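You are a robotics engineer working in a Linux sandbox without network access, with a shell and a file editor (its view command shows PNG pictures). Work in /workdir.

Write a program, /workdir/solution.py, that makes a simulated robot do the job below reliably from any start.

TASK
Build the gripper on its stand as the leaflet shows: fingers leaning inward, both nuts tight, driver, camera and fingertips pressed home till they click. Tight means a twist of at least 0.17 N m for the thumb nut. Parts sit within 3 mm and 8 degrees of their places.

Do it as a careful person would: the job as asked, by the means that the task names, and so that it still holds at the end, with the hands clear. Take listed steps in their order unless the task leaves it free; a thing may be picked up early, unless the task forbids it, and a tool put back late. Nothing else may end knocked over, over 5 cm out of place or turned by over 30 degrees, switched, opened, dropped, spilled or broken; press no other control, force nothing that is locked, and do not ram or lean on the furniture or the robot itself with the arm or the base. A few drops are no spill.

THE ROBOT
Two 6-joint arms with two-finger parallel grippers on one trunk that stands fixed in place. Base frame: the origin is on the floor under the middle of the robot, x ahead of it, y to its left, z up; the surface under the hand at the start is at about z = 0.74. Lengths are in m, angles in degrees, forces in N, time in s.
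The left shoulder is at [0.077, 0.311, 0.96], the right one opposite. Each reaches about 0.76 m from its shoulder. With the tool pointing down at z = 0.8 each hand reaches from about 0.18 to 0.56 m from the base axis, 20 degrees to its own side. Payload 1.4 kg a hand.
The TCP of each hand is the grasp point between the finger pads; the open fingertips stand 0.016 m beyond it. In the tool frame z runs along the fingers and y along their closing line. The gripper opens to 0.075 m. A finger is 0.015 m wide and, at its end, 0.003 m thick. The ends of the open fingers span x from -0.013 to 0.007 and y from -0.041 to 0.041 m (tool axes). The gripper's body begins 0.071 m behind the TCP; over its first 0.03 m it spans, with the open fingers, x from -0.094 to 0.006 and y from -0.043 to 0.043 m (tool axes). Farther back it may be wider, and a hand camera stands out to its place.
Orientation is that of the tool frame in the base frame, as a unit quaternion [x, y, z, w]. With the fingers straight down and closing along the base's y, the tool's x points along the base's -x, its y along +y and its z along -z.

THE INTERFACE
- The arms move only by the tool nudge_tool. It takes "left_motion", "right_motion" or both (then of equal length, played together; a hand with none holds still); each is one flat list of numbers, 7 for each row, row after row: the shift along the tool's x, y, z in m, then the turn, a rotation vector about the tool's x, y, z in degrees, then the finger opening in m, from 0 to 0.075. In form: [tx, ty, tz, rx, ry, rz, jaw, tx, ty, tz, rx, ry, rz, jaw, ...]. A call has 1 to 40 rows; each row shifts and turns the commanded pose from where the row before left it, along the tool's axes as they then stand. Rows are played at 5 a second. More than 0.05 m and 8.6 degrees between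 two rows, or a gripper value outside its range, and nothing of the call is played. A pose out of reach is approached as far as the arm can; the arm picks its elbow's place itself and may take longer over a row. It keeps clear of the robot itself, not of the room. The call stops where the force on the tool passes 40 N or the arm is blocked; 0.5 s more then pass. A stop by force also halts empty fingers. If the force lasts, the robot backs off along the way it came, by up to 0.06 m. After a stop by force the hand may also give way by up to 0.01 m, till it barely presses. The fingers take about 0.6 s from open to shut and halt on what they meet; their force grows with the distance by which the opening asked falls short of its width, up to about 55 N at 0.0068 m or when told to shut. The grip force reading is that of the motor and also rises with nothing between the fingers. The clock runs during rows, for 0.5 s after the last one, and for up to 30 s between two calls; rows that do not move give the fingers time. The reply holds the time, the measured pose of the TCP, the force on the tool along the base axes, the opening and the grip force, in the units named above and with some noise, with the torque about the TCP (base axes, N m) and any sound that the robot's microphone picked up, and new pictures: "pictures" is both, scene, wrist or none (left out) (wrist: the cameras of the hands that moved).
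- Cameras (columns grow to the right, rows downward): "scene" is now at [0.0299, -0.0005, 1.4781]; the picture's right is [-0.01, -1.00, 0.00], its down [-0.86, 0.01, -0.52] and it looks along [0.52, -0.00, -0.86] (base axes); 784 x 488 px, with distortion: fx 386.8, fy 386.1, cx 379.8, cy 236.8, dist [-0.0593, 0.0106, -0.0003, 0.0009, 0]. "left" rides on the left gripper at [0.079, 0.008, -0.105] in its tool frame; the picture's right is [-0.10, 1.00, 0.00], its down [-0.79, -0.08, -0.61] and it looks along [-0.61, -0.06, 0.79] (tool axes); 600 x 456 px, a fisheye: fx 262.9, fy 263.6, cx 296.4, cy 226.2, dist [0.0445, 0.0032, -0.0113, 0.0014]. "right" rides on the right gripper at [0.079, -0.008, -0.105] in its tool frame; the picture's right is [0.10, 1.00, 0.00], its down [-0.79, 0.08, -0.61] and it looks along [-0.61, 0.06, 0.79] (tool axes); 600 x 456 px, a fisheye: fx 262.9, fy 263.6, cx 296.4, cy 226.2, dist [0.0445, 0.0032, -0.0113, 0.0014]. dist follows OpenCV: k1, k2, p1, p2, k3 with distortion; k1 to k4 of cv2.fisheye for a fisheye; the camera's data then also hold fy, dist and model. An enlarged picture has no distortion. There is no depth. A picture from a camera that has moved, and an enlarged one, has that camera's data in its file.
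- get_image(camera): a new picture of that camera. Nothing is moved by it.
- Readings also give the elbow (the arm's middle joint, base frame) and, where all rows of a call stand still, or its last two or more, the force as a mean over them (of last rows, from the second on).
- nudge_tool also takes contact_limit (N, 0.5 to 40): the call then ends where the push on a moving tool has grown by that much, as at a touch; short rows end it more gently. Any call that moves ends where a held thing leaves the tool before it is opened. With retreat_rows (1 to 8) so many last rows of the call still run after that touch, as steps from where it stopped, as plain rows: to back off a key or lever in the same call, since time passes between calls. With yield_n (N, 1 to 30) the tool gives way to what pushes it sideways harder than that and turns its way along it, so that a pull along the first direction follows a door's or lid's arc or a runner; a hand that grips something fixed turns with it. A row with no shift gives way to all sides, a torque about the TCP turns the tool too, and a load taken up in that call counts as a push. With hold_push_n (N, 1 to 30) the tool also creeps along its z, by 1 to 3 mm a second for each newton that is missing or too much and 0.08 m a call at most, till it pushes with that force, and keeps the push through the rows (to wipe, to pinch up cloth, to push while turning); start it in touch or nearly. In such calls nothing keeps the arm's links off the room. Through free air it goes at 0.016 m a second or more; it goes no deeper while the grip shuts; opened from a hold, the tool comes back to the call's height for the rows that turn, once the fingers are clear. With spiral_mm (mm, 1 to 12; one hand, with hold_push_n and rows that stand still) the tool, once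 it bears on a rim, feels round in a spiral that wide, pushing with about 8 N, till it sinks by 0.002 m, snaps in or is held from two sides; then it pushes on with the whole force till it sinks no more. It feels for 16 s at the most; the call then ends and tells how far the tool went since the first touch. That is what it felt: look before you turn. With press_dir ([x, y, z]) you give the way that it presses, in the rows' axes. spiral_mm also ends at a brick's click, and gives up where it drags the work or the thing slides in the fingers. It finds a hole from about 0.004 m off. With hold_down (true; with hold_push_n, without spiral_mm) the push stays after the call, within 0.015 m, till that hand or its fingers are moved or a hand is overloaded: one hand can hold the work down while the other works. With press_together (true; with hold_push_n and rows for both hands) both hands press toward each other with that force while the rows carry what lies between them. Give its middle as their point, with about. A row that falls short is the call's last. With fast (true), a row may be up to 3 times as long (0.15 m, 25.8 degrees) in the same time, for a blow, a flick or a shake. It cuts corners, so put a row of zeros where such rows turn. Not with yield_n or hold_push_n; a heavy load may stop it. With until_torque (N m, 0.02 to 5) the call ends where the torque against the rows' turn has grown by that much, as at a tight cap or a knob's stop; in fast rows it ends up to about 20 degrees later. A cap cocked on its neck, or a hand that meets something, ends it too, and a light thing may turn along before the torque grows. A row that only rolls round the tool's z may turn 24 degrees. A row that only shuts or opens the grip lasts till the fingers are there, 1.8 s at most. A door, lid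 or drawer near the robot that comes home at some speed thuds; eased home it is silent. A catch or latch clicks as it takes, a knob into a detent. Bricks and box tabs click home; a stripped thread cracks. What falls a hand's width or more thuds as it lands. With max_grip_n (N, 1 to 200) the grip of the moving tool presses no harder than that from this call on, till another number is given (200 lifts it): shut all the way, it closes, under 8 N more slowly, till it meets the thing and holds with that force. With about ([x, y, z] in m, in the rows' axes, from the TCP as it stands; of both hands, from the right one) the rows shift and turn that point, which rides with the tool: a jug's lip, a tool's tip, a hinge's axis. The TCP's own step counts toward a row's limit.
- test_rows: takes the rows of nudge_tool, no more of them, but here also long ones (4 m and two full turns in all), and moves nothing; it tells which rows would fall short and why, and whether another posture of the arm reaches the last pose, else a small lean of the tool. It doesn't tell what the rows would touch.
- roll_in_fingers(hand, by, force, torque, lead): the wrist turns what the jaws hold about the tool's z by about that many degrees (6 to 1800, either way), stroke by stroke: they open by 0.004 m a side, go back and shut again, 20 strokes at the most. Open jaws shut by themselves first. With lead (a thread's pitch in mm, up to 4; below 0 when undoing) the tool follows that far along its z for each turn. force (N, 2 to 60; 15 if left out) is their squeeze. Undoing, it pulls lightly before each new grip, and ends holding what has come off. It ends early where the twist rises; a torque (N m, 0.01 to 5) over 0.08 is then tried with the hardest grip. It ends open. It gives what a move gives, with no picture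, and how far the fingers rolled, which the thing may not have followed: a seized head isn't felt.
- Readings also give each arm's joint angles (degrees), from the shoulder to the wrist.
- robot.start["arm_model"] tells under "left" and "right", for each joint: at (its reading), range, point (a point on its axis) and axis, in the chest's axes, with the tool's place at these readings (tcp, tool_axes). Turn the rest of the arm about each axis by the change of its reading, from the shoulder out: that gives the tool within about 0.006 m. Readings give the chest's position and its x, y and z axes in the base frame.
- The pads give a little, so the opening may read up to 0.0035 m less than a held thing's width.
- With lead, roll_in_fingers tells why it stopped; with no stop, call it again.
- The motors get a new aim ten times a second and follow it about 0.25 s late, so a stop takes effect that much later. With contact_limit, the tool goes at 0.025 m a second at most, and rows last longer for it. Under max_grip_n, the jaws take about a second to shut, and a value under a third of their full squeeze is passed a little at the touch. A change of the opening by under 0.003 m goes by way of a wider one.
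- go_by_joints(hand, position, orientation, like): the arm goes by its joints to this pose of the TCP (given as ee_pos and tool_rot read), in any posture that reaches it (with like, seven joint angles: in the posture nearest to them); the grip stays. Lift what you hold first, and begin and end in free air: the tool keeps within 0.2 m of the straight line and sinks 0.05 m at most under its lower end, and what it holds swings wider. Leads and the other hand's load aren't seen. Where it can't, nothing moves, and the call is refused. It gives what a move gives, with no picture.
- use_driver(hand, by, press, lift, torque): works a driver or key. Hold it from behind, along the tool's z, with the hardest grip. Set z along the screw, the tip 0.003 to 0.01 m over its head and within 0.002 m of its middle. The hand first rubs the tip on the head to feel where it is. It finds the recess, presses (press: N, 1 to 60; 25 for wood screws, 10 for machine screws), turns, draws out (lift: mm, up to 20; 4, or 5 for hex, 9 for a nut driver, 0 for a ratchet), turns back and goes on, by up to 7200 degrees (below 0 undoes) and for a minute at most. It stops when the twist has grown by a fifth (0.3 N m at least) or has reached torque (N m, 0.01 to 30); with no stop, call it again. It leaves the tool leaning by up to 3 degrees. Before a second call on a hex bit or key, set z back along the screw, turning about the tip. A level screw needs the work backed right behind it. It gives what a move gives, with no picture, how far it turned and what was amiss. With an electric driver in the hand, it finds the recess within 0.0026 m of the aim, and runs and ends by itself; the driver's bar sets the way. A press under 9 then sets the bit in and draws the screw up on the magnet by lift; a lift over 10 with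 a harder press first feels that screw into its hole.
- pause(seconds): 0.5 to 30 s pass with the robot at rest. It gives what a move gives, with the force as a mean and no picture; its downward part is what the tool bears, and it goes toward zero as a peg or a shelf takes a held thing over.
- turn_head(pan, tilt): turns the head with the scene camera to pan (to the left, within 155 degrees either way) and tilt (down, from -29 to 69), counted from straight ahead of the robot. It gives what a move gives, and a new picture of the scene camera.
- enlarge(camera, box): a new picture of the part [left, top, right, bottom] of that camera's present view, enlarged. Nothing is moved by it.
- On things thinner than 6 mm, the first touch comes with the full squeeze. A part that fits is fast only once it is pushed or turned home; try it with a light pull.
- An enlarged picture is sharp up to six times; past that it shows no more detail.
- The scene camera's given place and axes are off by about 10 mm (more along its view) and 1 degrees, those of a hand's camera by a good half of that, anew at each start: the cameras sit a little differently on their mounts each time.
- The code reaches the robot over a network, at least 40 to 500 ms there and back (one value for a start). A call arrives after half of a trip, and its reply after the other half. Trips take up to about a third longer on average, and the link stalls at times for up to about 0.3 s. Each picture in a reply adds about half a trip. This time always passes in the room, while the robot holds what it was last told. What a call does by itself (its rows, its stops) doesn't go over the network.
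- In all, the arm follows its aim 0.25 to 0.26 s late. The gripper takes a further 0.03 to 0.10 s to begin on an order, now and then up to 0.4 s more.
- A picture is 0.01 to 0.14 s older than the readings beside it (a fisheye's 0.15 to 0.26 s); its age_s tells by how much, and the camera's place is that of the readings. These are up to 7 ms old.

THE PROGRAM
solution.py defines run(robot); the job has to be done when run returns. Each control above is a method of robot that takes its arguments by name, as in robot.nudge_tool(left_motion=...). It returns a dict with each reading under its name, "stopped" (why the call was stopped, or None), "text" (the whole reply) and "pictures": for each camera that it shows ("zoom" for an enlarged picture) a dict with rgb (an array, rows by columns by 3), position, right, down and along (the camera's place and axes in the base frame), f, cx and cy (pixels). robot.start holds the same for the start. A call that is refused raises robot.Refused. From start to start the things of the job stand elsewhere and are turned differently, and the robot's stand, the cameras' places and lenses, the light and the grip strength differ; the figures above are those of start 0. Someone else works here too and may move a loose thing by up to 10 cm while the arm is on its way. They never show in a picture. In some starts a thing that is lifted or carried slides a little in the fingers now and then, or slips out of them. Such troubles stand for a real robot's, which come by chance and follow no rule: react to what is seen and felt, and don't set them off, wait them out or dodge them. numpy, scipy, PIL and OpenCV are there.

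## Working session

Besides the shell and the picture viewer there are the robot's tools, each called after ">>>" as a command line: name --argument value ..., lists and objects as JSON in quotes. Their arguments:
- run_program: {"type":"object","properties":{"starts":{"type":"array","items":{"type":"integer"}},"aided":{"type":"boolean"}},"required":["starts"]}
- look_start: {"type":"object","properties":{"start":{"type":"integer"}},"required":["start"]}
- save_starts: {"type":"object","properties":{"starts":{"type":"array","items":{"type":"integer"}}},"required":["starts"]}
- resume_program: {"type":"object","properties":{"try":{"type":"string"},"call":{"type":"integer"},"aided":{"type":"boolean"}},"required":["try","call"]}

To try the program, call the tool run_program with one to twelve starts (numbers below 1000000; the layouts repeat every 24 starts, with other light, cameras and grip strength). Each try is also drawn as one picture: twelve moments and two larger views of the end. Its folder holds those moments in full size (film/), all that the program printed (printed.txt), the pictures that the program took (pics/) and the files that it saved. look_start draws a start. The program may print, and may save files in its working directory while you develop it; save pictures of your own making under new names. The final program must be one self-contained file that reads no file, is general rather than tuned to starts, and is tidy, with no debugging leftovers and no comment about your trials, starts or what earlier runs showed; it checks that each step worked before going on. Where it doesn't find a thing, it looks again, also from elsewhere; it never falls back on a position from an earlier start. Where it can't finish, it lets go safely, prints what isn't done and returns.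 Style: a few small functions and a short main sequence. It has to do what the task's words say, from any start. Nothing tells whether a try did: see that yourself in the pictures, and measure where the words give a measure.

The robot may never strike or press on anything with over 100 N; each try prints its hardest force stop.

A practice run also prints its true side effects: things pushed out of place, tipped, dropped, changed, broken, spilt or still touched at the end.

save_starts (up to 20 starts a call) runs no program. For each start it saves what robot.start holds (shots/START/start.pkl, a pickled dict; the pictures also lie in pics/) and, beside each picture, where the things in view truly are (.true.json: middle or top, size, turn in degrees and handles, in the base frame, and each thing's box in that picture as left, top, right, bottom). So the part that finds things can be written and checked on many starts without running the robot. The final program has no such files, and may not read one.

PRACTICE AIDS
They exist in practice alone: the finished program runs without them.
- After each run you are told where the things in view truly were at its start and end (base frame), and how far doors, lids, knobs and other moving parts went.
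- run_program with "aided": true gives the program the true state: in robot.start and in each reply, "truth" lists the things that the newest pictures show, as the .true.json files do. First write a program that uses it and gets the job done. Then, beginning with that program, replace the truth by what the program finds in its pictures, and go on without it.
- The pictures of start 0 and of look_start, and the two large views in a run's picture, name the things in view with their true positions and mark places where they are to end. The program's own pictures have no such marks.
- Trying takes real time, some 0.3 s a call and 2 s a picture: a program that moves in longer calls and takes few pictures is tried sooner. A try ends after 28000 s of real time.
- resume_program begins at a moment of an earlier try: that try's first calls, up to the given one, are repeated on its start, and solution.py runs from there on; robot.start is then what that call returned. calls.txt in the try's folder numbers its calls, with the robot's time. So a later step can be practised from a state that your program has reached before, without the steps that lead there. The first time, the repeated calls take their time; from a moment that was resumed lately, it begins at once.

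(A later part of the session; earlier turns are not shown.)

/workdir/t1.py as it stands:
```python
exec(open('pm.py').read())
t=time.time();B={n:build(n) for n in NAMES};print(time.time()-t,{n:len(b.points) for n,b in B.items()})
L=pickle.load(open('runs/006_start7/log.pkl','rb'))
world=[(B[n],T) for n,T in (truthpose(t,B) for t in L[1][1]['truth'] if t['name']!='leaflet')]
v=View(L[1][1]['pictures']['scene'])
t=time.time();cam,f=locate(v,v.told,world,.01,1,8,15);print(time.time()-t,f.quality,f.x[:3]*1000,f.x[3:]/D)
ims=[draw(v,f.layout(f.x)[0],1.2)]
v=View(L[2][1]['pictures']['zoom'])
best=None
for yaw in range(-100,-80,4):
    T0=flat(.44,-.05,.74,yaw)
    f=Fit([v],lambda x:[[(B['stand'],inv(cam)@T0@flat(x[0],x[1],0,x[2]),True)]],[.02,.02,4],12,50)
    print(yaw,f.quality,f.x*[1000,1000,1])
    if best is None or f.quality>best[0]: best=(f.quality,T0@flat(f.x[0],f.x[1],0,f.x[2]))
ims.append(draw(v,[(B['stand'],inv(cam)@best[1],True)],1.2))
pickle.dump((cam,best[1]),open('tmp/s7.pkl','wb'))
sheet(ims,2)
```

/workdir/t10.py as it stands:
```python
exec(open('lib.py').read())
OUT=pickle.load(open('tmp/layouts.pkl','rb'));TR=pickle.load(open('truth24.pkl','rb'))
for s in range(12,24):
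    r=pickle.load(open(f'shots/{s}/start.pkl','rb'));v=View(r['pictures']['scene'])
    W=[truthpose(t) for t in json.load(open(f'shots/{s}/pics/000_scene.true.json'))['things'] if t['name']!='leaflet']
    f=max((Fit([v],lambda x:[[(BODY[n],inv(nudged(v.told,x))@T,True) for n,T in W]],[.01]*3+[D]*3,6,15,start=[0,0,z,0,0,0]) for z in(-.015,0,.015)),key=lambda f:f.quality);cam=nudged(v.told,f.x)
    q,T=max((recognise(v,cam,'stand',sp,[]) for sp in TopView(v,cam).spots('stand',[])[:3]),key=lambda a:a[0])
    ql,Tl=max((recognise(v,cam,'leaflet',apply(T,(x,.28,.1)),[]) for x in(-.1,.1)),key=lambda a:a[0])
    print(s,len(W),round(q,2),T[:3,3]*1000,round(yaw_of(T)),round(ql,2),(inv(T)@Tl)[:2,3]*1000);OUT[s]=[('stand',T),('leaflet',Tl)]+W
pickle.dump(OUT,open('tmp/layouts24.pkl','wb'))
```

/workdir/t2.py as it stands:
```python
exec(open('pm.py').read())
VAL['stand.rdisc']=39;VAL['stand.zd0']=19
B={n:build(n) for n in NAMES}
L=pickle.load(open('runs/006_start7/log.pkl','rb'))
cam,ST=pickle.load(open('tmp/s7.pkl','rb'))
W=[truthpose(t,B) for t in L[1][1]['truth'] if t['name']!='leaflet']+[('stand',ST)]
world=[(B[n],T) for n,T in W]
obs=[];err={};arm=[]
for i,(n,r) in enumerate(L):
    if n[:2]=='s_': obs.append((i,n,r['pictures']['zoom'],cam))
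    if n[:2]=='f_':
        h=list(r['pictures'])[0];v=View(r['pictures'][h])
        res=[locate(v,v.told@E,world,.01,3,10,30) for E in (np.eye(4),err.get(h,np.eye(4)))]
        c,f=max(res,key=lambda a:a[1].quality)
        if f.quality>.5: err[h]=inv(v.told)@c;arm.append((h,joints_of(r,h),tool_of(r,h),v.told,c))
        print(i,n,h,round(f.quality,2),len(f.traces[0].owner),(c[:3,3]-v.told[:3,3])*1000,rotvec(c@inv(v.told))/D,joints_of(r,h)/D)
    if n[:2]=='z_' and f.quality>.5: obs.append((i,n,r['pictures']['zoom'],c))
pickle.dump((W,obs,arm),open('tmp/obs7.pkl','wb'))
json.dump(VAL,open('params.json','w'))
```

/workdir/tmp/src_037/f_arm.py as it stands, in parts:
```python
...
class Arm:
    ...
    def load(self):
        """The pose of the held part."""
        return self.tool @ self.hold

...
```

>>> run_program --starts '[130,131,132,133,134,135,136,137,138,139,140,141]'

```text
start 130: the program ran to its end; ended at 1688 s after 620 calls; force stops 0; side effects: none; picture: runs/037_start130/film.png
truly, at the start (base frame, m): gear motor middle [0.339, 0.053, 0.772], turned -79.0 degrees; guide channel middle [0.342, 0.196, 0.748], turned -87.0 degrees; pinion middle [0.275, 0.063, 0.751], turned -54.0 degrees; slotted cover middle [0.324, -0.097, 0.744], turned 64.0 degrees; toothed slider middle [0.421, 0.157, 0.757], turned -9.0 degrees; gripper finger middle [0.511, -0.375, 0.774], turned -124.0 degrees; toothed slider middle [0.431, 0.375, 0.757], turned 57.0 degrees; gripper finger middle [0.334, -0.437, 0.774], turned 97.0 degrees; motor driver middle [0.33, 0.324, 0.756], turned -29.0 degrees; thumb nut middle [0.611, -0.033, 0.747], turned 67.0 degrees; rubber fingertip middle [0.563, -0.293, 0.753], turned 64.0 degrees;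 thumb nut middle [0.434, -0.236, 0.747], turned 42.0 degrees; rubber fingertip middle [0.298, -0.238, 0.753], turned -142.0 degrees; palm camera middle [0.52, 0.101, 0.754], turned 16.0 degrees
truly, at the end (base frame, m): gear motor middle [0.485, -0.1, 0.798], turned -36.0 degrees; guide channel middle [0.485, -0.1, 0.818], turned -90.0 degrees; pinion middle [0.485, -0.1, 0.826], turned -172.0 degrees; slotted cover middle [0.485, -0.099, 0.83], turned 90.0 degrees; toothed slider middle [0.485, -0.118, 0.833], turned -91.0 degrees; gripper finger middle [0.486, -0.067, 0.87], turned 90.0 degrees; gripper finger middle [0.485, -0.131, 0.87], turned -91.0 degrees; motor driver middle [0.485, -0.063, 0.783], turned -90.0 degrees; thumb nut middle [0.485, -0.034, 0.841], turned -49.0 degrees; rubber fingertip middle [0.485, -0.121, 0.904], turned 89.0 degrees; thumb nut middle [0.485, -0.166, 0.841], turned 163.0 degrees; rubber fingertip middle [0.486, -0.076, 0.904], turned -90.0 degrees; palm camera middle [0.439, -0.1, 0.799], turned 90.0 degrees
The gripper is built.

start 131: the program ran to its end; ended at 2045 s after 773 calls; force stops 0; side effects: none; picture: runs/037_start131/film.png
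truly, at the start (base frame, m): gear motor middle [0.342, 0.156, 0.772], turned -70.0 degrees; guide channel middle [0.479, 0.229, 0.748], turned -45.0 degrees; pinion middle [0.363, -0.069, 0.751], turned -2.0 degrees; slotted cover middle [0.391, -0.303, 0.744], turned 33.0 degrees; toothed slider middle [0.524, 0.361, 0.757], turned 136.0 degrees; gripper finger middle [0.569, -0.268, 0.774], turned 96.0 degrees; toothed slider middle [0.384, 0.024, 0.757], turned -80.0 degrees; gripper finger middle [0.544, -0.359, 0.774], turned 68.0 degrees; motor driver middle [0.587, 0.049, 0.756], turned 137.0 degrees; thumb nut middle [0.634, -0.102, 0.747], turned -81.0 degrees; rubber fingertip middle [0.635, -0.063, 0.753], turned 81.0 degrees; thumb nut middle [0.407, -0.122, 0.747], turned 73.0 degrees; rubber fingertip middle [0.556, -0.431, 0.753], turned 128.0 degrees; palm camera middle [0.318, 0.034, 0.754], turned 147.0 degrees
truly, at the end (base frame, m): gear motor middle [0.535, -0.1, 0.798], turned -84.0 degrees; guide channel middle [0.535, -0.1, 0.818], turned 90.0 degrees; pinion middle [0.535, -0.1, 0.826], turned -25.0 degrees; slotted cover middle [0.535, -0.1, 0.83], turned 90.0 degrees; toothed slider middle [0.536, -0.082, 0.833], turned 90.0 degrees; gripper finger middle [0.536, -0.069, 0.87], turned 90.0 degrees; toothed slider middle [0.536, -0.117, 0.833], turned -90.0 degrees; gripper finger middle [0.535, -0.13, 0.87], turned -90.0 degrees; motor driver middle [0.535, -0.063, 0.783], turned 90.0 degrees; thumb nut middle [0.535, -0.034, 0.841], turned -132.0 degrees; rubber fingertip middle [0.536, -0.079, 0.903], turned 89.0 degrees; thumb nut middle [0.535, -0.166, 0.841], turned 106.0 degrees; rubber fingertip middle [0.535, -0.12, 0.903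], turned 89.0 degrees; palm camera middle [0.489, -0.1, 0.799], turned 90.0 degrees
trouble: the cover is not where it was
The gripper is built.

start 132: the program ran to its end; ended at 1723 s after 624 calls; force stops 0; side effects: none; picture: runs/037_start132/film.png
truly, at the start (base frame, m): gear motor middle [0.592, -0.006, 0.772], turned -17.0 degrees; guide channel middle [0.335, 0.337, 0.748], turned -105.0 degrees; pinion middle [0.349, 0.124, 0.751], turned -9.0 degrees; slotted cover middle [0.365, -0.242, 0.744], turned 89.0 degrees; toothed slider middle [0.436, 0.202, 0.757], turned -176.0 degrees; gripper finger middle [0.525, -0.409, 0.774], turned 104.0 degrees; toothed slider middle [0.481, 0.311, 0.757], turned 48.0 degrees; gripper finger middle [0.447, -0.296, 0.774], turned 115.0 degrees; motor driver middle [0.306, 0.193, 0.756], turned -27.0 degrees; thumb nut middle [0.396, 0.103, 0.747], turned 52.0 degrees; rubber fingertip middle [0.514, -0.324, 0.753], turned -63.0 degrees; thumb nut middle [0.377, -0.1, 0.747], turned 120.0 degrees; rubber fingertip middle [0.493, -0.201, 0.753], turned 110.0 degrees; palm camera middle [0.484, 0.093, 0.754], turned -107.0 degrees
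truly, at the end (base frame, m): gear motor middle [0.485, -0.05, 0.798], turned -79.0 degrees; guide channel middle [0.485, -0.05, 0.818], turned 90.0 degrees; pinion middle [0.485, -0.05, 0.826], turned -177.0 degrees; slotted cover middle [0.485, -0.05, 0.83], turned -90.0 degrees; toothed slider middle [0.485, -0.068, 0.833], turned -91.0 degrees; gripper finger middle [0.485, -0.081, 0.87], turned -91.0 degrees; gripper finger middle [0.486, -0.019, 0.87], turned 89.0 degrees; motor driver middle [0.485, -0.013, 0.783], turned -90.0 degrees; thumb nut middle [0.485, 0.016, 0.841], turned -49.0 degrees; rubber fingertip middle [0.486, -0.029, 0.903], turned -92.0 degrees; thumb nut middle [0.485, -0.116, 0.841], turned -100.0 degrees; rubber fingertip middle [0.485, -0.071, 0.903], turned 88.0 degrees; palm camera middle [0.439, -0.05, 0.799], turned -90.0 degrees
trouble: the hand does not get round the cover
The gripper is built.

start 133: the program ran to its end; ended at 1998 s after 635 calls; force stops 0; side effects: none; picture: runs/037_start133/film.png
truly, at the start (base frame, m): gear motor middle [0.269, 0.117, 0.772], turned 75.0 degrees; guide channel middle [0.257, 0.243, 0.748], turned 51.0 degrees; pinion middle [0.533, -0.078, 0.751], turned 150.0 degrees; slotted cover middle [0.43, -0.412, 0.744], turned -178.0 degrees; toothed slider middle [0.272, -0.078, 0.757], turned 85.0 degrees; gripper finger middle [0.293, -0.242, 0.774], turned -153.0 degrees; toothed slider middle [0.578, 0.175, 0.757], turned 175.0 degrees; gripper finger middle [0.412, -0.3, 0.774], turned 120.0 degrees; motor driver middle [0.488, 0.114, 0.756], turned 29.0 degrees; thumb nut middle [0.348, -0.534, 0.747], turned 49.0 degrees; rubber fingertip middle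 [0.508, -0.252, 0.753], turned -12.0 degrees; thumb nut middle [0.233, -0.311, 0.747], turned 138.0 degrees; rubber fingertip middle [0.303, -0.334, 0.753], turned 151.0 degrees; palm camera middle [0.404, 0.282, 0.754], turned -49.0 degrees
truly, at the end (base frame, m): gear motor middle [0.435, -0.1, 0.798], turned 64.0 degrees; guide channel middle [0.435, -0.1, 0.818], turned 90.0 degrees; pinion middle [0.435, -0.1, 0.826], turned 4.0 degrees; slotted cover middle [0.435, -0.1, 0.83], turned -90.0 degrees; toothed slider middle [0.436, -0.118, 0.833], turned -90.0 degrees; gripper finger middle [0.436, -0.07, 0.87], turned 89.0 degrees; gripper finger middle [0.436, -0.131, 0.87], turned -90.0 degrees; motor driver middle [0.435, -0.063, 0.783], turned -90.0 degrees; thumb nut middle [0.435, -0.166, 0.841], turned 25.0 degrees; rubber fingertip middle [0.436, -0.121, 0.903], turned 89.0 degrees; thumb nut middle [0.435, -0.034, 0.841], turned -67.0 degrees; rubber fingertip middle [0.436, -0.08, 0.903], turned -91.0 degrees; palm camera middle [0.389, -0.1, 0.799], turned -90.0 degrees
trouble: the slider is not where it was
The gripper is built.

start 134: the program ran to its end; ended at 2017 s after 782 calls; force stops 0; side effects: none; picture: runs/037_start134/film.png
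truly, at the start (base frame, m): gear motor middle [0.38, 0.124, 0.772], turned 174.0 degrees; guide channel middle [0.512, 0.445, 0.748], turned 85.0 degrees; pinion middle [0.326, 0.165, 0.751], turned -132.0 degrees; slotted cover middle [0.317, -0.324, 0.744], turned 74.0 degrees; toothed slider middle [0.319, 0.285, 0.757], turned 109.0 degrees; gripper finger middle [0.373, -0.195, 0.774], turned 81.0 degrees; toothed slider middle [0.403, 0.539, 0.757], turned -15.0 degrees; gripper finger middle [0.525, -0.168, 0.774], turned 84.0 degrees; motor driver middle [0.311, -0.021, 0.756], turned -86.0 degrees; thumb nut middle [0.592, -0.202, 0.747], turned 15.0 degrees; rubber fingertip middle [0.458, -0.066, 0.753], turned 146.0 degrees; thumb nut middle [0.568, 0.08, 0.747], turned -21.0 degrees; rubber fingertip middle [0.391, -0.255, 0.753], turned 23.0 degrees; palm camera middle [0.454, 0.259, 0.754], turned -45.0 degrees
truly, at the end (base frame, m): gear motor middle [0.485, 0.05, 0.798], turned 118.0 degrees; guide channel middle [0.485, 0.05, 0.818], turned -90.0 degrees; pinion middle [0.485, 0.05, 0.826], turned -35.0 degrees; slotted cover middle [0.486, 0.05, 0.83], turned 90.0 degrees; toothed slider middle [0.485, 0.068, 0.833], turned 90.0 degrees; gripper finger middle [0.485, 0.019, 0.87], turned -91.0 degrees; toothed slider middle [0.485, 0.032, 0.833], turned -91.0 degrees; gripper finger middle [0.486, 0.081, 0.87], turned 90.0 degrees; motor driver middle [0.485, 0.087, 0.783], turned -90.0 degrees; thumb nut middle [0.485, -0.016, 0.841], turned 34.0 degrees; rubber fingertip middle [0.486, 0.071, 0.903], turned 88.0 degrees; thumb nut middle [0.485, 0.116, 0.841], turned -55.0 degrees; rubber fingertip middle [0.485, 0.029, 0.903], turned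 89.0 degrees; palm camera middle [0.439, 0.05, 0.799], turned -90.0 degrees
The gripper is built.

start 135: the program ran to its end; ended at 1729 s after 617 calls; force stops 0; side effects: none; picture: runs/037_start135/film.png
truly, at the start (base frame, m): gear motor middle [0.409, 0.206, 0.772], turned 122.0 degrees; guide channel middle [0.326, 0.416, 0.748], turned -35.0 degrees; pinion middle [0.494, 0.203, 0.751], turned -78.0 degrees; slotted cover middle [0.343, -0.245, 0.744], turned 168.0 degrees; toothed slider middle [0.333, 0.048, 0.757], turned 178.0 degrees; gripper finger middle [0.532, -0.335, 0.774], turned -23.0 degrees; toothed slider middle [0.547, 0.427, 0.757], turned 155.0 degrees; gripper finger middle [0.433, -0.161, 0.774], turned 39.0 degrees; motor driver middle [0.346, 0.125, 0.756], turned -16.0 degrees; thumb nut middle [0.618, 0.066, 0.747], turned -71.0 degrees; rubber fingertip middle [0.306, -0.04, 0.753], turned -80.0 degrees; thumb nut middle [0.555, -0.403, 0.747], turned -60.0 degrees; rubber fingertip middle [0.483, -0.095, 0.753], turned 56.0 degrees; palm camera middle [0.463, 0.272, 0.754], turned 114.0 degrees
truly, at the end (base frame, m): gear motor middle [0.485, 0.05, 0.798], turned 79.0 degrees; guide channel middle [0.485, 0.05, 0.818], turned -90.0 degrees; pinion middle [0.485, 0.05, 0.826], turned -62.0 degrees; slotted cover middle [0.485, 0.05, 0.83], turned 90.0 degrees; toothed slider middle [0.485, 0.032, 0.833], turned -91.0 degrees; gripper finger middle [0.485, 0.019, 0.87], turned -91.0 degrees; toothed slider middle [0.485, 0.068, 0.833], turned 90.0 degrees; gripper finger middle [0.484, 0.082, 0.87], turned 90.0 degrees; motor driver middle [0.485, 0.087, 0.783], turned -90.0 degrees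; thumb nut middle [0.485, 0.116, 0.841], turned -159.0 degrees; rubber fingertip middle [0.485, 0.029, 0.903], turned -92.0 degrees; thumb nut middle [0.485, -0.016, 0.841], turned -54.0 degrees; rubber fingertip middle [0.484, 0.073, 0.903], turned 89.0 degrees; palm camera middle [0.439, 0.05, 0.799], turned 90.0 degrees
The gripper is built.

start 136: the program ran to its end; ended at 2148 s after 712 calls; force stops 0; side effects: none; picture: runs/037_start136/film.png
truly, at the start (base frame, m): gear motor middle [0.541, 0.453, 0.772], turned 91.0 degrees; guide channel middle [0.336, 0.371, 0.748], turned -86.0 degrees; pinion middle [0.501, -0.126, 0.751], turned 89.0 degrees; slotted cover middle [0.408, -0.463, 0.744], turned -48.0 degrees; toothed slider middle [0.287, 0.001, 0.757], turned 1.0 degrees; gripper finger middle [0.525, -0.23, 0.774], turned 157.0 degrees; toothed slider middle [0.334, 0.12, 0.757], turned 21.0 degrees; gripper finger middle [0.691, -0.311, 0.774], turned -34.0 degrees; motor driver middle [0.577, 0.042, 0.756], turned -39.0 degrees; thumb nut middle [0.307, -0.149, 0.747], turned 110.0 degrees; rubber fingertip middle [0.613, 0.151, 0.753], turned 177.0 degrees; thumb nut middle [0.556, -0.306, 0.747], turned 10.0 degrees; rubber fingertip middle [0.351, -0.156, 0.753], turned -91.0 degrees; palm camera middle [0.361, -0.013, 0.754], turned 29.0 degrees
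truly, at the end (base frame, m): gear motor middle [0.485, 0.0, 0.798], turned 51.0 degrees; guide channel middle [0.485, 0.0, 0.818], turned 90.0 degrees; pinion middle [0.485, 0.0, 0.826], turned 84.0 degrees; slotted cover middle [0.485, 0.0, 0.83], turned 90.0 degrees; toothed slider middle [0.485, -0.017, 0.833], turned -92.0 degrees; gripper finger middle [0.484, -0.031, 0.87], turned -92.0 degrees; toothed slider middle [0.485, 0.018, 0.833], turned 89.0 degrees; gripper finger middle [0.486, 0.031, 0.87], turned 89.0 degrees; motor driver middle [0.485, 0.037, 0.783], turned -90.0 degrees; thumb nut middle [0.485, 0.066, 0.841], turned 65.0 degrees; rubber fingertip middle [0.485, 0.02, 0.903], turned 88.0 degrees; thumb nut middle [0.485, -0.066, 0.841], turned 10.0 degrees; rubber fingertip middle [0.485, -0.02, 0.903], turned -92.0 degrees; palm camera middle [0.439, 0.0, 0.799], turned -90.0 degrees
trouble: the finger does not go into its seat
The gripper is built.

start 137: the program ran to its end; ended at 1754 s after 620 calls; force stops 0; side effects: none; picture: runs/037_start137/film.png
truly, at the start (base frame, m): gear motor middle [0.47, 0.411, 0.772], turned -67.0 degrees; guide channel middle [0.39, 0.522, 0.748], turned -101.0 degrees; pinion middle [0.66, 0.383, 0.751], turned 99.0 degrees; slotted cover middle [0.336, -0.292, 0.744], turned -178.0 degrees; toothed slider middle [0.392, 0.347, 0.757], turned -147.0 degrees; gripper finger middle [0.351, -0.14, 0.774], turned 127.0 degrees; toothed slider middle [0.305, 0.363, 0.757], turned 133.0 degrees; gripper finger middle [0.374, 0.014, 0.774], turned -47.0 degrees; motor driver middle [0.364, 0.085, 0.756], turned 76.0 degrees; thumb nut middle [0.269, -0.024, 0.747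], turned 32.0 degrees; rubber fingertip middle [0.512, -0.073, 0.753], turned -156.0 degrees; thumb nut middle [0.493, -0.253, 0.747], turned -93.0 degrees; rubber fingertip middle [0.608, 0.09, 0.753], turned -60.0 degrees; palm camera middle [0.592, 0.189, 0.754], turned -92.0 degrees
truly, at the end (base frame, m): gear motor middle [0.485, 0.1, 0.798], turned -113.0 degrees; guide channel middle [0.485, 0.1, 0.818], turned 90.0 degrees; pinion middle [0.485, 0.1, 0.826], turned 78.0 degrees; slotted cover middle [0.485, 0.1, 0.83], turned -90.0 degrees; gripper finger middle [0.486, 0.131, 0.87], turned 90.0 degrees; toothed slider middle [0.486, 0.118, 0.833], turned 90.0 degrees; gripper finger middle [0.486, 0.07, 0.87], turned -90.0 degrees; motor driver middle [0.485, 0.137, 0.783], turned 90.0 degrees; thumb nut middle [0.485, 0.034, 0.841], turned 54.0 degrees; rubber fingertip middle [0.486, 0.121, 0.903], turned -91.0 degrees; thumb nut middle [0.485, 0.166, 0.841], turned -45.0 degrees; rubber fingertip middle [0.486, 0.08, 0.903], turned -90.0 degrees; palm camera middle [0.439, 0.1, 0.799], turned -90.0 degrees
trouble: the cover is not where it was
The gripper is built.

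start 138: the program ran to its end; ended at 1981 s after 812 calls; force stops 0; side effects: none; picture: runs/037_start138/film.png
truly, at the start (base frame, m): gear motor middle [0.329, 0.197, 0.772], turned 44.0 degrees; guide channel middle [0.537, 0.081, 0.748], turned 175.0 degrees; pinion middle [0.618, -0.184, 0.751], turned -103.0 degrees; slotted cover middle [0.409, -0.305, 0.744], turned -74.0 degrees; toothed slider middle [0.356, 0.12, 0.757], turned 7.0 degrees; gripper finger middle [0.497, -0.316, 0.774], turned -177.0 degrees; toothed slider middle [0.358, -0.067, 0.757], turned -79.0 degrees; gripper finger middle [0.412, -0.146, 0.774], turned -89.0 degrees; motor driver middle [0.422, 0.043, 0.756], turned -24.0 degrees; thumb nut middle [0.544, -0.264, 0.747], turned 161.0 degrees; rubber fingertip middle [0.475, -0.511, 0.753], turned 57.0 degrees; thumb nut middle [0.309, -0.263, 0.747], turned -93.0 degrees; rubber fingertip middle [0.473, -0.416, 0.753], turned 167.0 degrees; palm camera middle [0.452, 0.21, 0.754], turned -34.0 degrees
truly, at the end (base frame, m): gear motor middle [0.535, -0.1, 0.798], turned 44.0 degrees; guide channel middle [0.535, -0.1, 0.818], turned -90.0 degrees; pinion middle [0.535, -0.1, 0.826], turned -173.0 degrees; slotted cover middle [0.535, -0.1, 0.83], turned 90.0 degrees; gripper finger middle [0.536, -0.067, 0.87], turned 89.0 degrees; toothed slider middle [0.535, -0.119, 0.833], turned -90.0 degrees; gripper finger middle [0.534, -0.132, 0.87], turned -90.0 degrees; motor driver middle [0.535, -0.063, 0.783], turned 90.0 degrees; thumb nut middle [0.535, -0.166, 0.841], turned -149.0 degrees; rubber fingertip middle [0.534, -0.121, 0.904], turned 89.0 degrees; thumb nut middle [0.535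, -0.034, 0.841], turned -16.0 degrees; rubber fingertip middle [0.536, -0.076, 0.904], turned 88.0 degrees; palm camera middle [0.489, -0.1, 0.799], turned -90.0 degrees
trouble: the driver is not where it was
The gripper is built.

start 139: the program ran to its end; ended at 1974 s after 616 calls; force stops 0; side effects: none; picture: runs/037_start139/film.png
truly, at the start (base frame, m): gear motor middle [0.468, -0.275, 0.772], turned -162.0 degrees; guide channel middle [0.441, 0.099, 0.748], turned -90.0 degrees; pinion middle [0.554, 0.174, 0.751], turned -115.0 degrees; slotted cover middle [0.337, -0.17, 0.744], turned 123.0 degrees; toothed slider middle [0.337, 0.004, 0.757], turned 154.0 degrees; gripper finger middle [0.625, -0.264, 0.774], turned -25.0 degrees; toothed slider middle [0.336, 0.119, 0.757], turned -169.0 degrees; gripper finger middle [0.512, -0.413, 0.774], turned -26.0 degrees; motor driver middle [0.586, -0.206, 0.756], turned 69.0 degrees; thumb nut middle [0.525, -0.281, 0.747], turned 126.0 degrees; rubber fingertip middle [0.577, 0.049, 0.753], turned 54.0 degrees; thumb nut middle [0.446, -0.444, 0.747], turned 82.0 degrees; rubber fingertip middle [0.413, -0.294, 0.753], turned -156.0 degrees; palm camera middle [0.46, 0.283, 0.754], turned -111.0 degrees
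truly, at the end (base frame, m): gear motor middle [0.485, -0.1, 0.798], turned -83.0 degrees; guide channel middle [0.485, -0.1, 0.818], turned -90.0 degrees; pinion middle [0.485, -0.1, 0.826], turned 9.0 degrees; slotted cover middle [0.485, -0.1, 0.83], turned 90.0 degrees; toothed slider middle [0.485, -0.117, 0.833], turned -90.0 degrees; gripper finger middle [0.485, -0.067, 0.87], turned 89.0 degrees; gripper finger middle [0.485, -0.13, 0.87], turned -90.0 degrees; motor driver middle [0.485, -0.063, 0.783], turned 90.0 degrees; thumb nut middle [0.485, -0.166, 0.841], turned -94.0 degrees; rubber fingertip middle [0.485, -0.075, 0.904], turned 88.0 degrees; thumb nut middle [0.485, -0.034, 0.841], turned -142.0 degrees; rubber fingertip middle [0.485, -0.12, 0.903], turned -91.0 degrees; palm camera middle [0.439, -0.1, 0.799], turned -90.0 degrees
The gripper is built.

start 140: the program ran to its end; ended at 1745 s after 630 calls; force stops 0; side effects: none; picture: runs/037_start140/film.png
truly, at the start (base frame, m): gear motor middle [0.343, 0.206, 0.772], turned 106.0 degrees; guide channel middle [0.413, 0.32, 0.748], turned -173.0 degrees; pinion middle [0.584, 0.126, 0.751], turned -78.0 degrees; slotted cover middle [0.322, -0.142, 0.744], turned -115.0 degrees; toothed slider middle [0.653, 0.288, 0.757], turned -91.0 degrees; gripper finger middle [0.653, -0.072, 0.774], turned -156.0 degrees; toothed slider middle [0.53, 0.235, 0.757], turned 36.0 degrees; gripper finger middle [0.531, -0.325, 0.774], turned -163.0 degrees; motor driver middle [0.296, 0.062, 0.756], turned -10.0 degrees; thumb nut middle [0.554, 0.012, 0.747], turned -81.0 degrees; rubber fingertip middle [0.597, -0.052, 0.753], turned 28.0 degrees; thumb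 nut middle [0.582, -0.097, 0.747], turned 61.0 degrees; rubber fingertip middle [0.438, -0.18, 0.753], turned 75.0 degrees; palm camera middle [0.479, 0.432, 0.754], turned -13.0 degrees
truly, at the end (base frame, m): gear motor middle [0.485, 0.0, 0.798], turned -2.0 degrees; guide channel middle [0.485, 0.0, 0.818], turned 90.0 degrees; pinion middle [0.485, 0.0, 0.826], turned -101.0 degrees; slotted cover middle [0.485, 0.0, 0.83], turned -90.0 degrees; toothed slider middle [0.486, -0.019, 0.833], turned -90.0 degrees; gripper finger middle [0.486, 0.031, 0.87], turned 89.0 degrees; gripper finger middle [0.486, -0.032, 0.87], turned -90.0 degrees; motor driver middle [0.485, 0.037, 0.783], turned -90.0 degrees; thumb nut middle [0.485, -0.066, 0.841], turned -34.0 degrees; rubber fingertip middle [0.486, 0.021, 0.903], turned 89.0 degrees; thumb nut middle [0.485, 0.066, 0.841], turned 33.0 degrees; rubber fingertip middle [0.486, -0.021, 0.903], turned 89.0 degrees; palm camera middle [0.439, 0.0, 0.799], turned -91.0 degrees
The gripper is built.

start 141: the program ran to its end; ended at 1822 s after 658 calls; force stops 0; side effects: none; picture: runs/037_start141/film.png
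truly, at the start (base frame, m): gear motor middle [0.35, 0.393, 0.772], turned -89.0 degrees; guide channel middle [0.347, 0.498, 0.748], turned -147.0 degrees; pinion middle [0.344, 0.124, 0.751], turned 131.0 degrees; slotted cover middle [0.342, -0.226, 0.744], turned -61.0 degrees; toothed slider middle [0.521, 0.252, 0.757], turned 105.0 degrees; gripper finger middle [0.633, -0.105, 0.774], turned -103.0 degrees; toothed slider middle [0.416, 0.215, 0.757], turned -41.0 degrees; gripper finger middle [0.529, -0.316, 0.774], turned -36.0 degrees; motor driver middle [0.59, 0.33, 0.756], turned -41.0 degrees; thumb nut middle [0.574, 0.066, 0.747], turned 60.0 degrees; rubber fingertip middle [0.299, -0.066, 0.753], turned -155.0 degrees; thumb nut middle [0.573, -0.014, 0.747], turned 95.0 degrees; rubber fingertip middle [0.288, 0.062, 0.753], turned -126.0 degrees; palm camera middle [0.315, 0.269, 0.754], turned 15.0 degrees
truly, at the end (base frame, m): gear motor middle [0.435, 0.05, 0.798], turned 179.0 degrees; guide channel middle [0.435, 0.05, 0.818], turned 90.0 degrees; pinion middle [0.435, 0.05, 0.826], turned -29.0 degrees; slotted cover middle [0.435, 0.05, 0.83], turned 90.0 degrees; toothed slider middle [0.436, 0.068, 0.833], turned 90.0 degrees; gripper finger middle [0.436, 0.081, 0.87], turned 90.0 degrees; toothed slider middle [0.435, 0.031, 0.833], turned -90.0 degrees; gripper finger middle [0.435, 0.018, 0.87], turned -90.0 degrees; motor driver middle [0.435, 0.087, 0.783], turned -90.0 degrees; thumb nut middle [0.435, -0.016, 0.841], turned -25.0 degrees; rubber fingertip middle [0.435, 0.029, 0.903], turned -91.0 degrees; thumb nut middle [0.435, 0.116, 0.841], turned 79.0 degrees; rubber fingertip middle [0.436, 0.07, 0.903],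 turned 90.0 degrees; palm camera middle [0.389, 0.05, 0.799], turned 90.0 degrees
The gripper is built.
```

View /workdir/runs/037_start136/film.png

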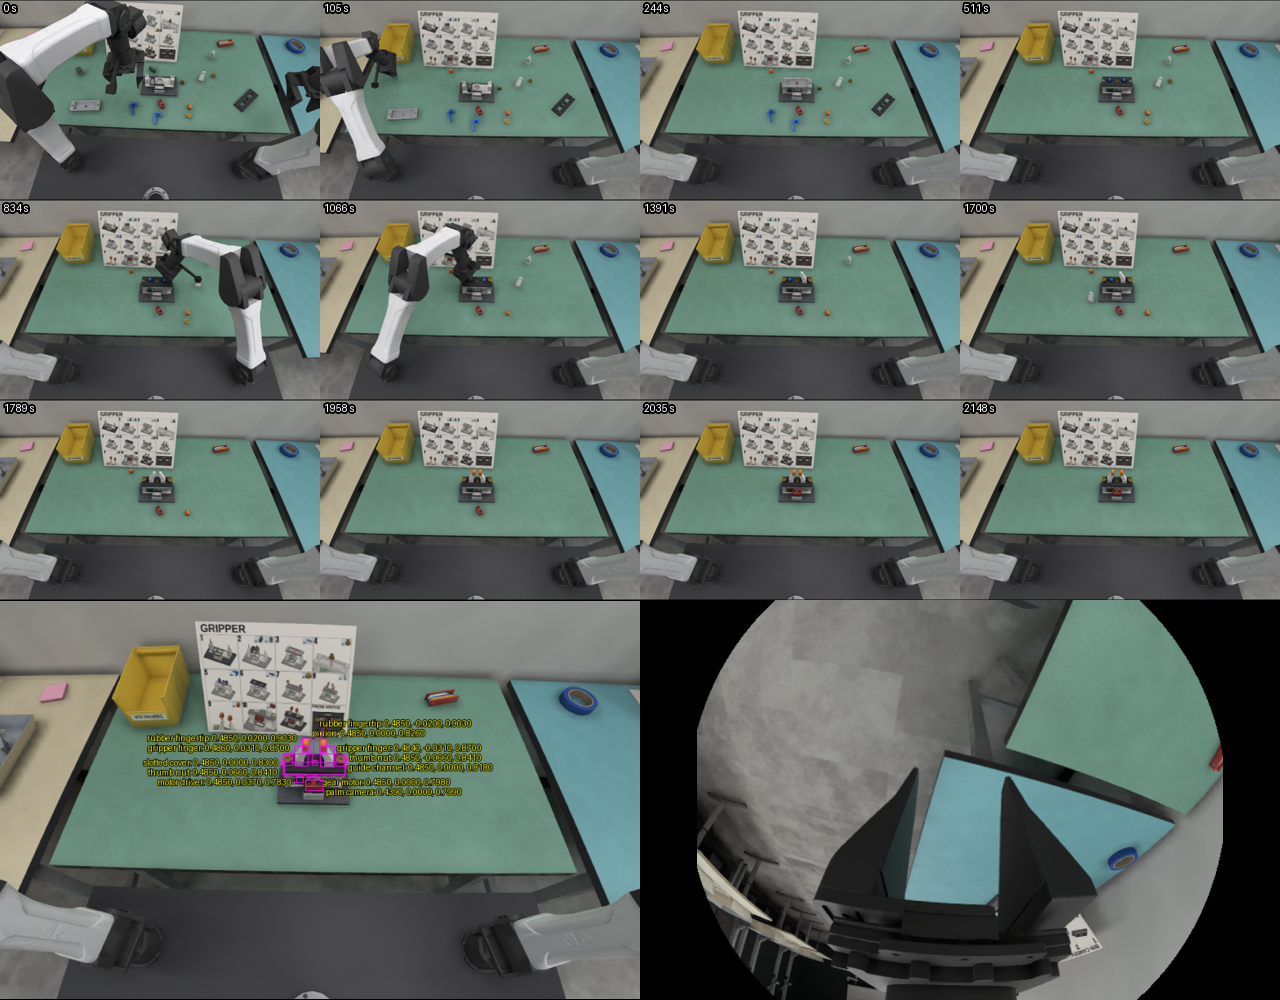

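```bash
cd /workdir; ls runs/037_start136 runs/037_start136/film; ls shots | head -30; python - <<'E'
import json,glob
f=sorted(glob.glob('shots/0/**/*.true.json',recursive=True));print(f)
d=json.load(open([x for x in f if 'scene' in x][0]))
print(json.dumps(d)[:2500])
E
```

```text
runs/037_start136:
calls.txt
film
film.png
pics
printed.txt
solution.py

runs/037_start136/film:
00_0s.png
01_105s.png
02_244s.png
03_511s.png
04_834s.png
05_1066s.png
06_1391s.png
07_1700s.png
08_1789s.png
09_1958s.png
10_2035s.png
11_2148s.png
0
1
10
11
12
13
14
15
16
17
18
19
2
20
21
22
23
3
4
5
6
7
8
9
['shots/0/pics/000_left.true.json', 'shots/0/pics/000_right.true.json', 'shots/0/pics/000_scene.true.json']
{"time_s": 0.0, "things": [{"name": "gear motor", "centre": [0.664, 0.273, 0.772], "size": [0.032, 0.032, 0.064], "yaw": 158.0, "tilt": 0, "foot_top_z": [0.74, 0.804], "box": [263, 155, 281, 178]}, {"name": "guide channel", "centre": [0.423, 0.511, 0.748], "size": [0.15, 0.056, 0.016], "yaw": -128.0, "tilt": 0, "foot_top_z": [0.74, 0.756], "box": [121, 228, 183, 286]}, {"name": "pinion", "centre": [0.714, 0.276, 0.751], "size": [0.023, 0.024, 0.022], "yaw": 86.0, "tilt": 0, "foot_top_z": [0.74, 0.762], "box": [271, 150, 281, 161]}, {"name": "slotted cover", "centre": [0.408, -0.27, 0.744], "size": [0.15, 0.056, 0.008], "yaw": -122.0, "tilt": 0, "foot_top_z": [0.74, 0.748], "box": [472, 237, 548, 290]}, {"name": "toothed slider", "centre": [0.416, -0.042, 0.757], "size": [0.056, 0.041, 0.035], "yaw": -105.0, "tilt": 0, "foot_top_z": [0.74, 0.775], "box": [392, 248, 418, 271]}, {"name": "gripper finger", "centre": [0.626, 0.002, 0.774], "size": [0.03, 0.026, 0.068], "yaw": -11.0, "tilt": 0, "foot_top_z": [0.74, 0.807], "box": [377, 167, 389, 187]}, {"name": "toothed slider", "centre":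 [0.414, 0.276, 0.757], "size": [0.056, 0.041, 0.035], "yaw": -69.0, "tilt": 0, "foot_top_z": [0.74, 0.775], "box": [241, 247, 271, 267]}, {"name": "gripper finger", "centre": [0.548, -0.194, 0.774], "size": [0.03, 0.026, 0.068], "yaw": 81.0, "tilt": 0, "foot_top_z": [0.74, 0.807], "box": [460, 200, 464, 214]}, {"name": "motor driver", "centre": [0.778, 0.337, 0.756], "size": [0.016, 0.04, 0.033], "yaw": -62.0, "tilt": 0, "foot_top_z": [0.74, 0.773], "box": [249, 127, 263, 146]}, {"name": "thumb nut", "centre": [0.305, -0.227, 0.747], "size": [0.024, 0.024, 0.014], "yaw": -98.0, "tilt": 0, "foot_top_z": [0.74, 0.754], "box": [491, 300, 505, 313]}, {"name": "rubber fingertip", "centre": [0.325, -0.055, 0.753], "size": [0.015, 0.021, 0.026], "yaw": -108.0, "tilt": 0, "foot_top_z": [0.74, 0.766], "box": [407, 290, 417, 305]}, {"name": "thumb nut", "centre": [0.354, 0.17, 0.747], "size": [0.024, 0.024, 0.014], "yaw": 103.0, "tilt": 0, "foot_top_z": [0.74, 0.754], "box": [296, 279, 308, 291]}, {"name": "rubber fingertip", "centre": [0.474, -0.152, 0.753], "size": [0.015, 0.021, 0.026], "yaw": -136.0, "tilt": 0, "foot_top_z": [0.74, 0.766]}, {"name": "palm camera", "centre": [0.613, 0.176, 0.754], "size": [0.044, 0.022, 0.029], "yaw": 26.0, "tilt": 0, "foot_top_z": [0.74, 0.769], "box": [302, 174, 318, 197]}]}
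```

```bash
cd /workdir && ls; ls tmp | head -100; grep -rn "SPREAD *=" --include=*.py . | grep -v "^./runs" | head; for r in 015 020 025 028 030; do grep -h "^SPREAD\|\"slider\", None" runs/${r}_*/solution.py 2>/dev/null | head -1; done
```

```text
ba.py
dr.sh
ed.py
ev.sh
exp
jaw.json
jaw.py
kin0.py
lg.sh
lib.py
mk.sh
mkr.sh
mkx.sh
mky.sh
mo.py
mont.py
params.json
pics
plot.py
plotlay.py
pm.py
reloc.py
rng.sh
runs
rw.py
shots
show.py
slides.py
solution.py
src
st.py
start0
stats.py
t1.py
t10.py
t11.py
t12.py
t13.py
t14.py
t15.py
t16.py
t17.py
t18.py
t19.py
t2.py
t20.py
t21.py
t22.py
t23.py
t24.py
t25.py
t26.py
t27.py
t28.py
t29.py
t2b.py
t3.py
t30.py
t31.py
t32.py
t33.py
t34.py
t35.py
t36.py
t37.py
t38.py
t39.py
t4.py
t40.py
t41.py
t42.py
t43.py
t44.py
t45.py
t46.py
t47.py
t5.py
t6.py
t7.py
t8.py
t9.py
tips.py
tmp
truth24.pkl
a.txt
after.txt
b.txt
before.txt
c.py
f900.jpg
f901.jpg
f902.jpg
f903.jpg
f904.jpg
f905.jpg
fb.py
final_037.py
fx.jpg
lay2.pkl
layouts.pkl
layouts24.pkl
lint.py
m.png
m1.png
m2.png
m3.png
o3.txt
o6.txt
obs3.pkl
p1.py
p2.py
p3.py
p4.py
p5.py
s7.pkl
scenecam.pkl
src_023
src_025
src_026
src_029
src_031
src_032
src_033
src_037
v
./src/z_main.py:6:SPREAD = 36.7
./solution.py:1978:SPREAD = 36.7
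./tmp/final_037.py:1978:SPREAD = 36.7
./tmp/src_026/z_main.py:6:SPREAD = 36.2
./tmp/src_029/z_main.py:6:SPREAD, FINGER_SPREAD = 36.7, 30.9
./tmp/src_037/z_main.py:6:SPREAD = 36.7
./tmp/src_033/z_main.py:6:SPREAD = 36.7
./tmp/src_031/z_main.py:6:SPREAD, FINGER_SPREAD = 36.7, 30.9
./tmp/src_032/z_main.py:6:SPREAD = 36.7
         ("slider", None, (35.1, 0, 75.2, 0), 10.5, 0), ("slider", None, (-35.1, 0, 75.2, 180), 10.5, 0),
SPREAD, FINGER_SPREAD = 36.7, 30.9
SPREAD, FINGER_SPREAD = 36.7, 30.9
```

View /workdir/start0/pics/000_scene.png

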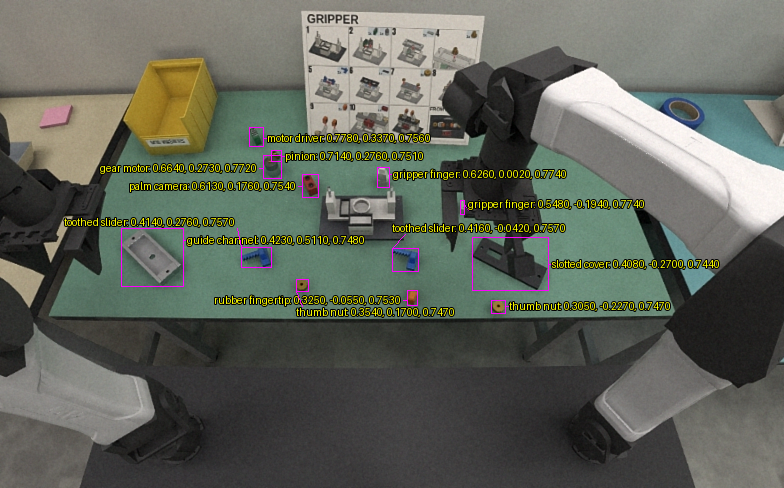

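```bash
cd /workdir && ls pics tmp/v | head -40; grep -ln "leaflet\|FROM ABOVE" t*.py exp/* | head; ls runs | head -8; ls runs/001*/ runs/002*/ | head -40; for s in 130 131 132 133 134 135 136 137 138 139 140 141; do echo $s $(tail -n 60 runs/037_start$s/calls.txt | grep -c turn_head); done; tail -n 5 runs/037_start136/calls.txt
```

```text
pics:

tmp/v:
002_s_motor.png
003_s_channel.png
004_s_pinion.png
005_s_cover.png
006_s_slider.png
007_s_finger.png
008_s_slider.png
009_s_finger.png
010_s_driver.png
011_s_nut.png
012_s_fingertip.png
013_s_nut.png
014_s_fingertip.png
015_s_camera.png
016_s_stand.png
018_z_motor.png
020_z_motor.png
022_z_nut.png
024_z_nut.png
026_z_pinion.png
028_z_pinion.png
030_z_finger.png
032_z_finger.png
034_z_finger.png
036_z_finger.png
038_z_finger.png
040_z_finger.png
042_z_finger.png
044_z_finger.png
046_z_nut.png
048_z_nut.png
050_z_nut.png
052_z_fingertip.png
054_z_fingertip.png
056_z_fingertip.png
057_g_own.png
058_g_ownz.png
t1.py
t10.py
t12.py
t13.py
t17.py
t18.py
t19.py
t2.py
t20.py
t25.py
003_start0
004_start0
005_start0
006_start7
007_start3
008_start3
008_start7
009_start0
130 5
131 6
132 6
133 4
134 4
135 6
136 5
137 6
138 5
139 6
140 6
141 6
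708 2135.4 s enlarge
709 2139.4 s nudge_tool
710 2145.5 s nudge_tool
711 2146.8 s turn_head
712 2148.0 s enlargels: cannot access 'runs/001*/': No such file or directory
ls: cannot access 'runs/002*/': No such file or directory
```

```bash
cd /workdir && ls tmp/v | tail -n +39; ls exp; ls runs/003_start0 runs/003_start0/* | head -60; grep -n "leaflet" t1.py t2.py t10.py exp/* | cut -c1-220 | head -20; cat mkx.sh mky.sh
```

```text
060_g_other.png
061_g_otherz.png
062_g_own.png
063_g_ownz.png
064_g_scene.png
065_g_other.png
066_g_otherz.png
067_g_own.png
068_g_ownz.png
069_g_scene.png
070_g_other.png
071_g_otherz.png
072_g_own.png
073_g_ownz.png
074_g_scene.png
075_g_other.png
076_g_otherz.png
077_g_own.png
078_g_ownz.png
079_g_scene.png
080_g_other.png
081_g_otherz.png
082_g_own.png
083_g_ownz.png
084_g_scene.png
085_g_other.png
086_g_otherz.png
087_g_own.png
088_g_ownz.png
089_g_scene.png
090_g_other.png
091_g_otherz.png
092_g_own.png
093_g_ownz.png
094_g_scene.png
095_g_other.png
096_g_otherz.png
097_g_own.png
098_g_ownz.png
099_g_scene.png
100_g_other.png
101_g_otherz.png
base.py
e1.py
e10.py
e11.py
e12.py
e13.py
e2.py
e3.py
e4.py
e5.py
e6.py
e7.py
e8.py
e9.py
pre.py
runs/003_start0/calls.txt
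runs/003_start0/film.png
runs/003_start0/leaf.png
runs/003_start0/leaf00.png
runs/003_start0/leaf01.png
runs/003_start0/leaf10.png
runs/003_start0/leaf11.png
runs/003_start0/leaf20.png
runs/003_start0/leaf21.png
runs/003_start0/p1.png
runs/003_start0/p2.png
runs/003_start0/p3.png
runs/003_start0/p4.png
runs/003_start0/printed.txt
runs/003_start0/solution.py
runs/003_start0/stand.png

runs/003_start0:
calls.txt
film.png
leaf.png
leaf00.png
leaf01.png
leaf10.png
leaf11.png
leaf20.png
leaf21.png
p1.png
p2.png
p3.png
p4.png
printed.txt
solution.py
stand.png
t1.py:4:world=[(B[n],T) for n,T in (truthpose(t,B) for t in L[1][1]['truth'] if t['name']!='leaflet')]
t2.py:6:W=[truthpose(t,B) for t in L[1][1]['truth'] if t['name']!='leaflet']+[('stand',ST)]
t10.py:5:    W=[truthpose(t) for t in json.load(open(f'shots/{s}/pics/000_scene.true.json'))['things'] if t['name']!='leaflet']
t10.py:8:    ql,Tl=max((recognise(v,cam,'leaflet',apply(T,(x,.28,.1)),[]) for x in(-.1,.1)),key=lambda a:a[0])
t10.py:9:    print(s,len(W),round(q,2),T[:3,3]*1000,round(yaw_of(T)),round(ql,2),(inv(T)@Tl)[:2,3]*1000);OUT[s]=[('stand',T),('leaflet',Tl)]+W
exp/e3.py:13:        if t['name']!='leaflet': keep('s_'+t['name'].split()[-1],zoomat(robot,'scene',sp,np.array(t['centre']),.08))
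exp/e5.py:9:        if t['name']!='leaflet': keep('s_'+t['name'].split()[-1],zoomat(robot,'scene',sp,np.array(t['centre']),.10 if t['size'][0]>.1 else .08))
#!/bin/bash
cd /workdir; cat $(ls src/[a-y]_*.py) exp/$1.py > solution.py
#!/bin/bash
cd /workdir; cat src/[a-z]_*.py exp/$1.py | grep -v 'print("trouble:", reason)' > solution.py; python -c "import ast;ast.parse(open('solution.py').read())"
```

View /workdir/runs/003_start0/leaf21.png

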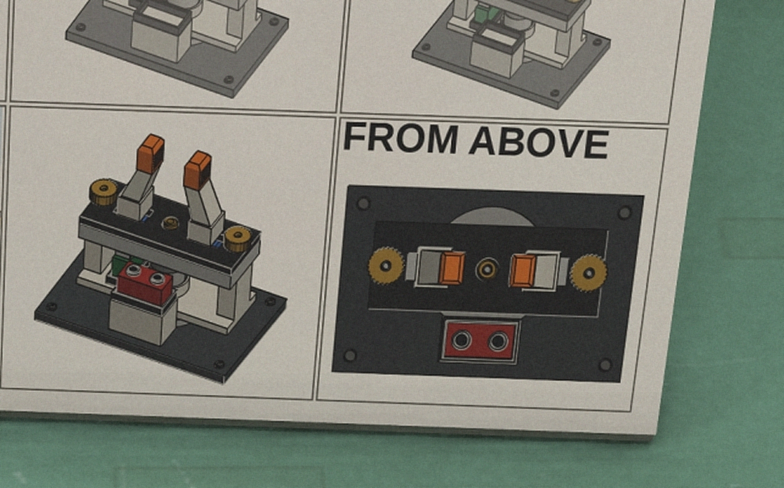

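View /workdir/runs/003_start0/leaf.png

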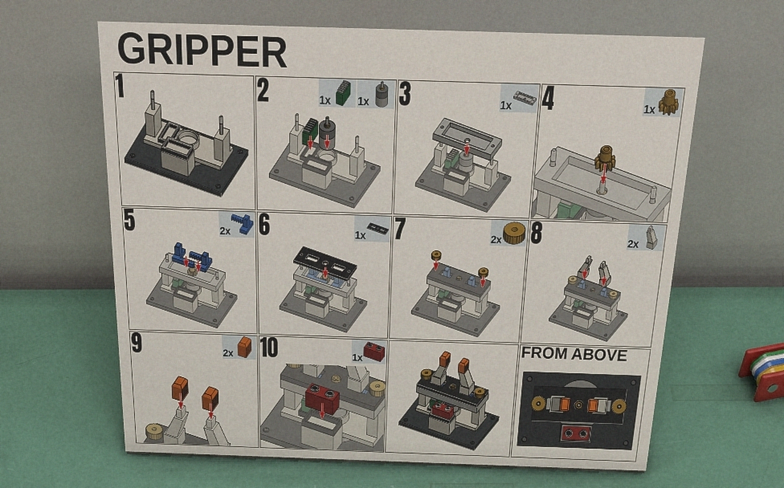

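```bash
cd /workdir && python - <<'E'
import glob,cv2,numpy as np
ims=[]
for s in range(130,142):
    f=sorted(glob.glob(f'runs/037_start{s}/pics/*.png'),key=lambda p:int(p.split('/')[-1].split('_')[0]))
    im=cv2.imread(f[-1]);print(s,len(f),f[-1].split('/')[-1],im.shape)
    h,w=im.shape[:2]
    im=cv2.resize(im[:, w//8:w*7//8],(420,350),interpolation=cv2.INTER_AREA);cv2.putText(im,str(s),(5,20),0,.7,(0,255,255),2);ims.append(im)
cv2.imwrite('tmp/end037.png',np.vstack([np.hstack(ims[i:i+4]) for i in (0,4,8)]))
E
```

```text
130 273 669_zoom.png (488, 784, 3)
131 340 824_zoom.png (488, 784, 3)
132 283 671_zoom.png (488, 784, 3)
133 291 684_zoom.png (488, 784, 3)
134 366 836_zoom.png (488, 784, 3)
135 280 665_zoom.png (488, 784, 3)
136 342 760_zoom.png (488, 784, 3)
137 287 667_zoom.png (488, 784, 3)
138 322 864_zoom.png (488, 784, 3)
139 283 665_zoom.png (488, 784, 3)
140 296 676_zoom.png (488, 784, 3)
141 311 706_zoom.png (488, 784, 3)
```

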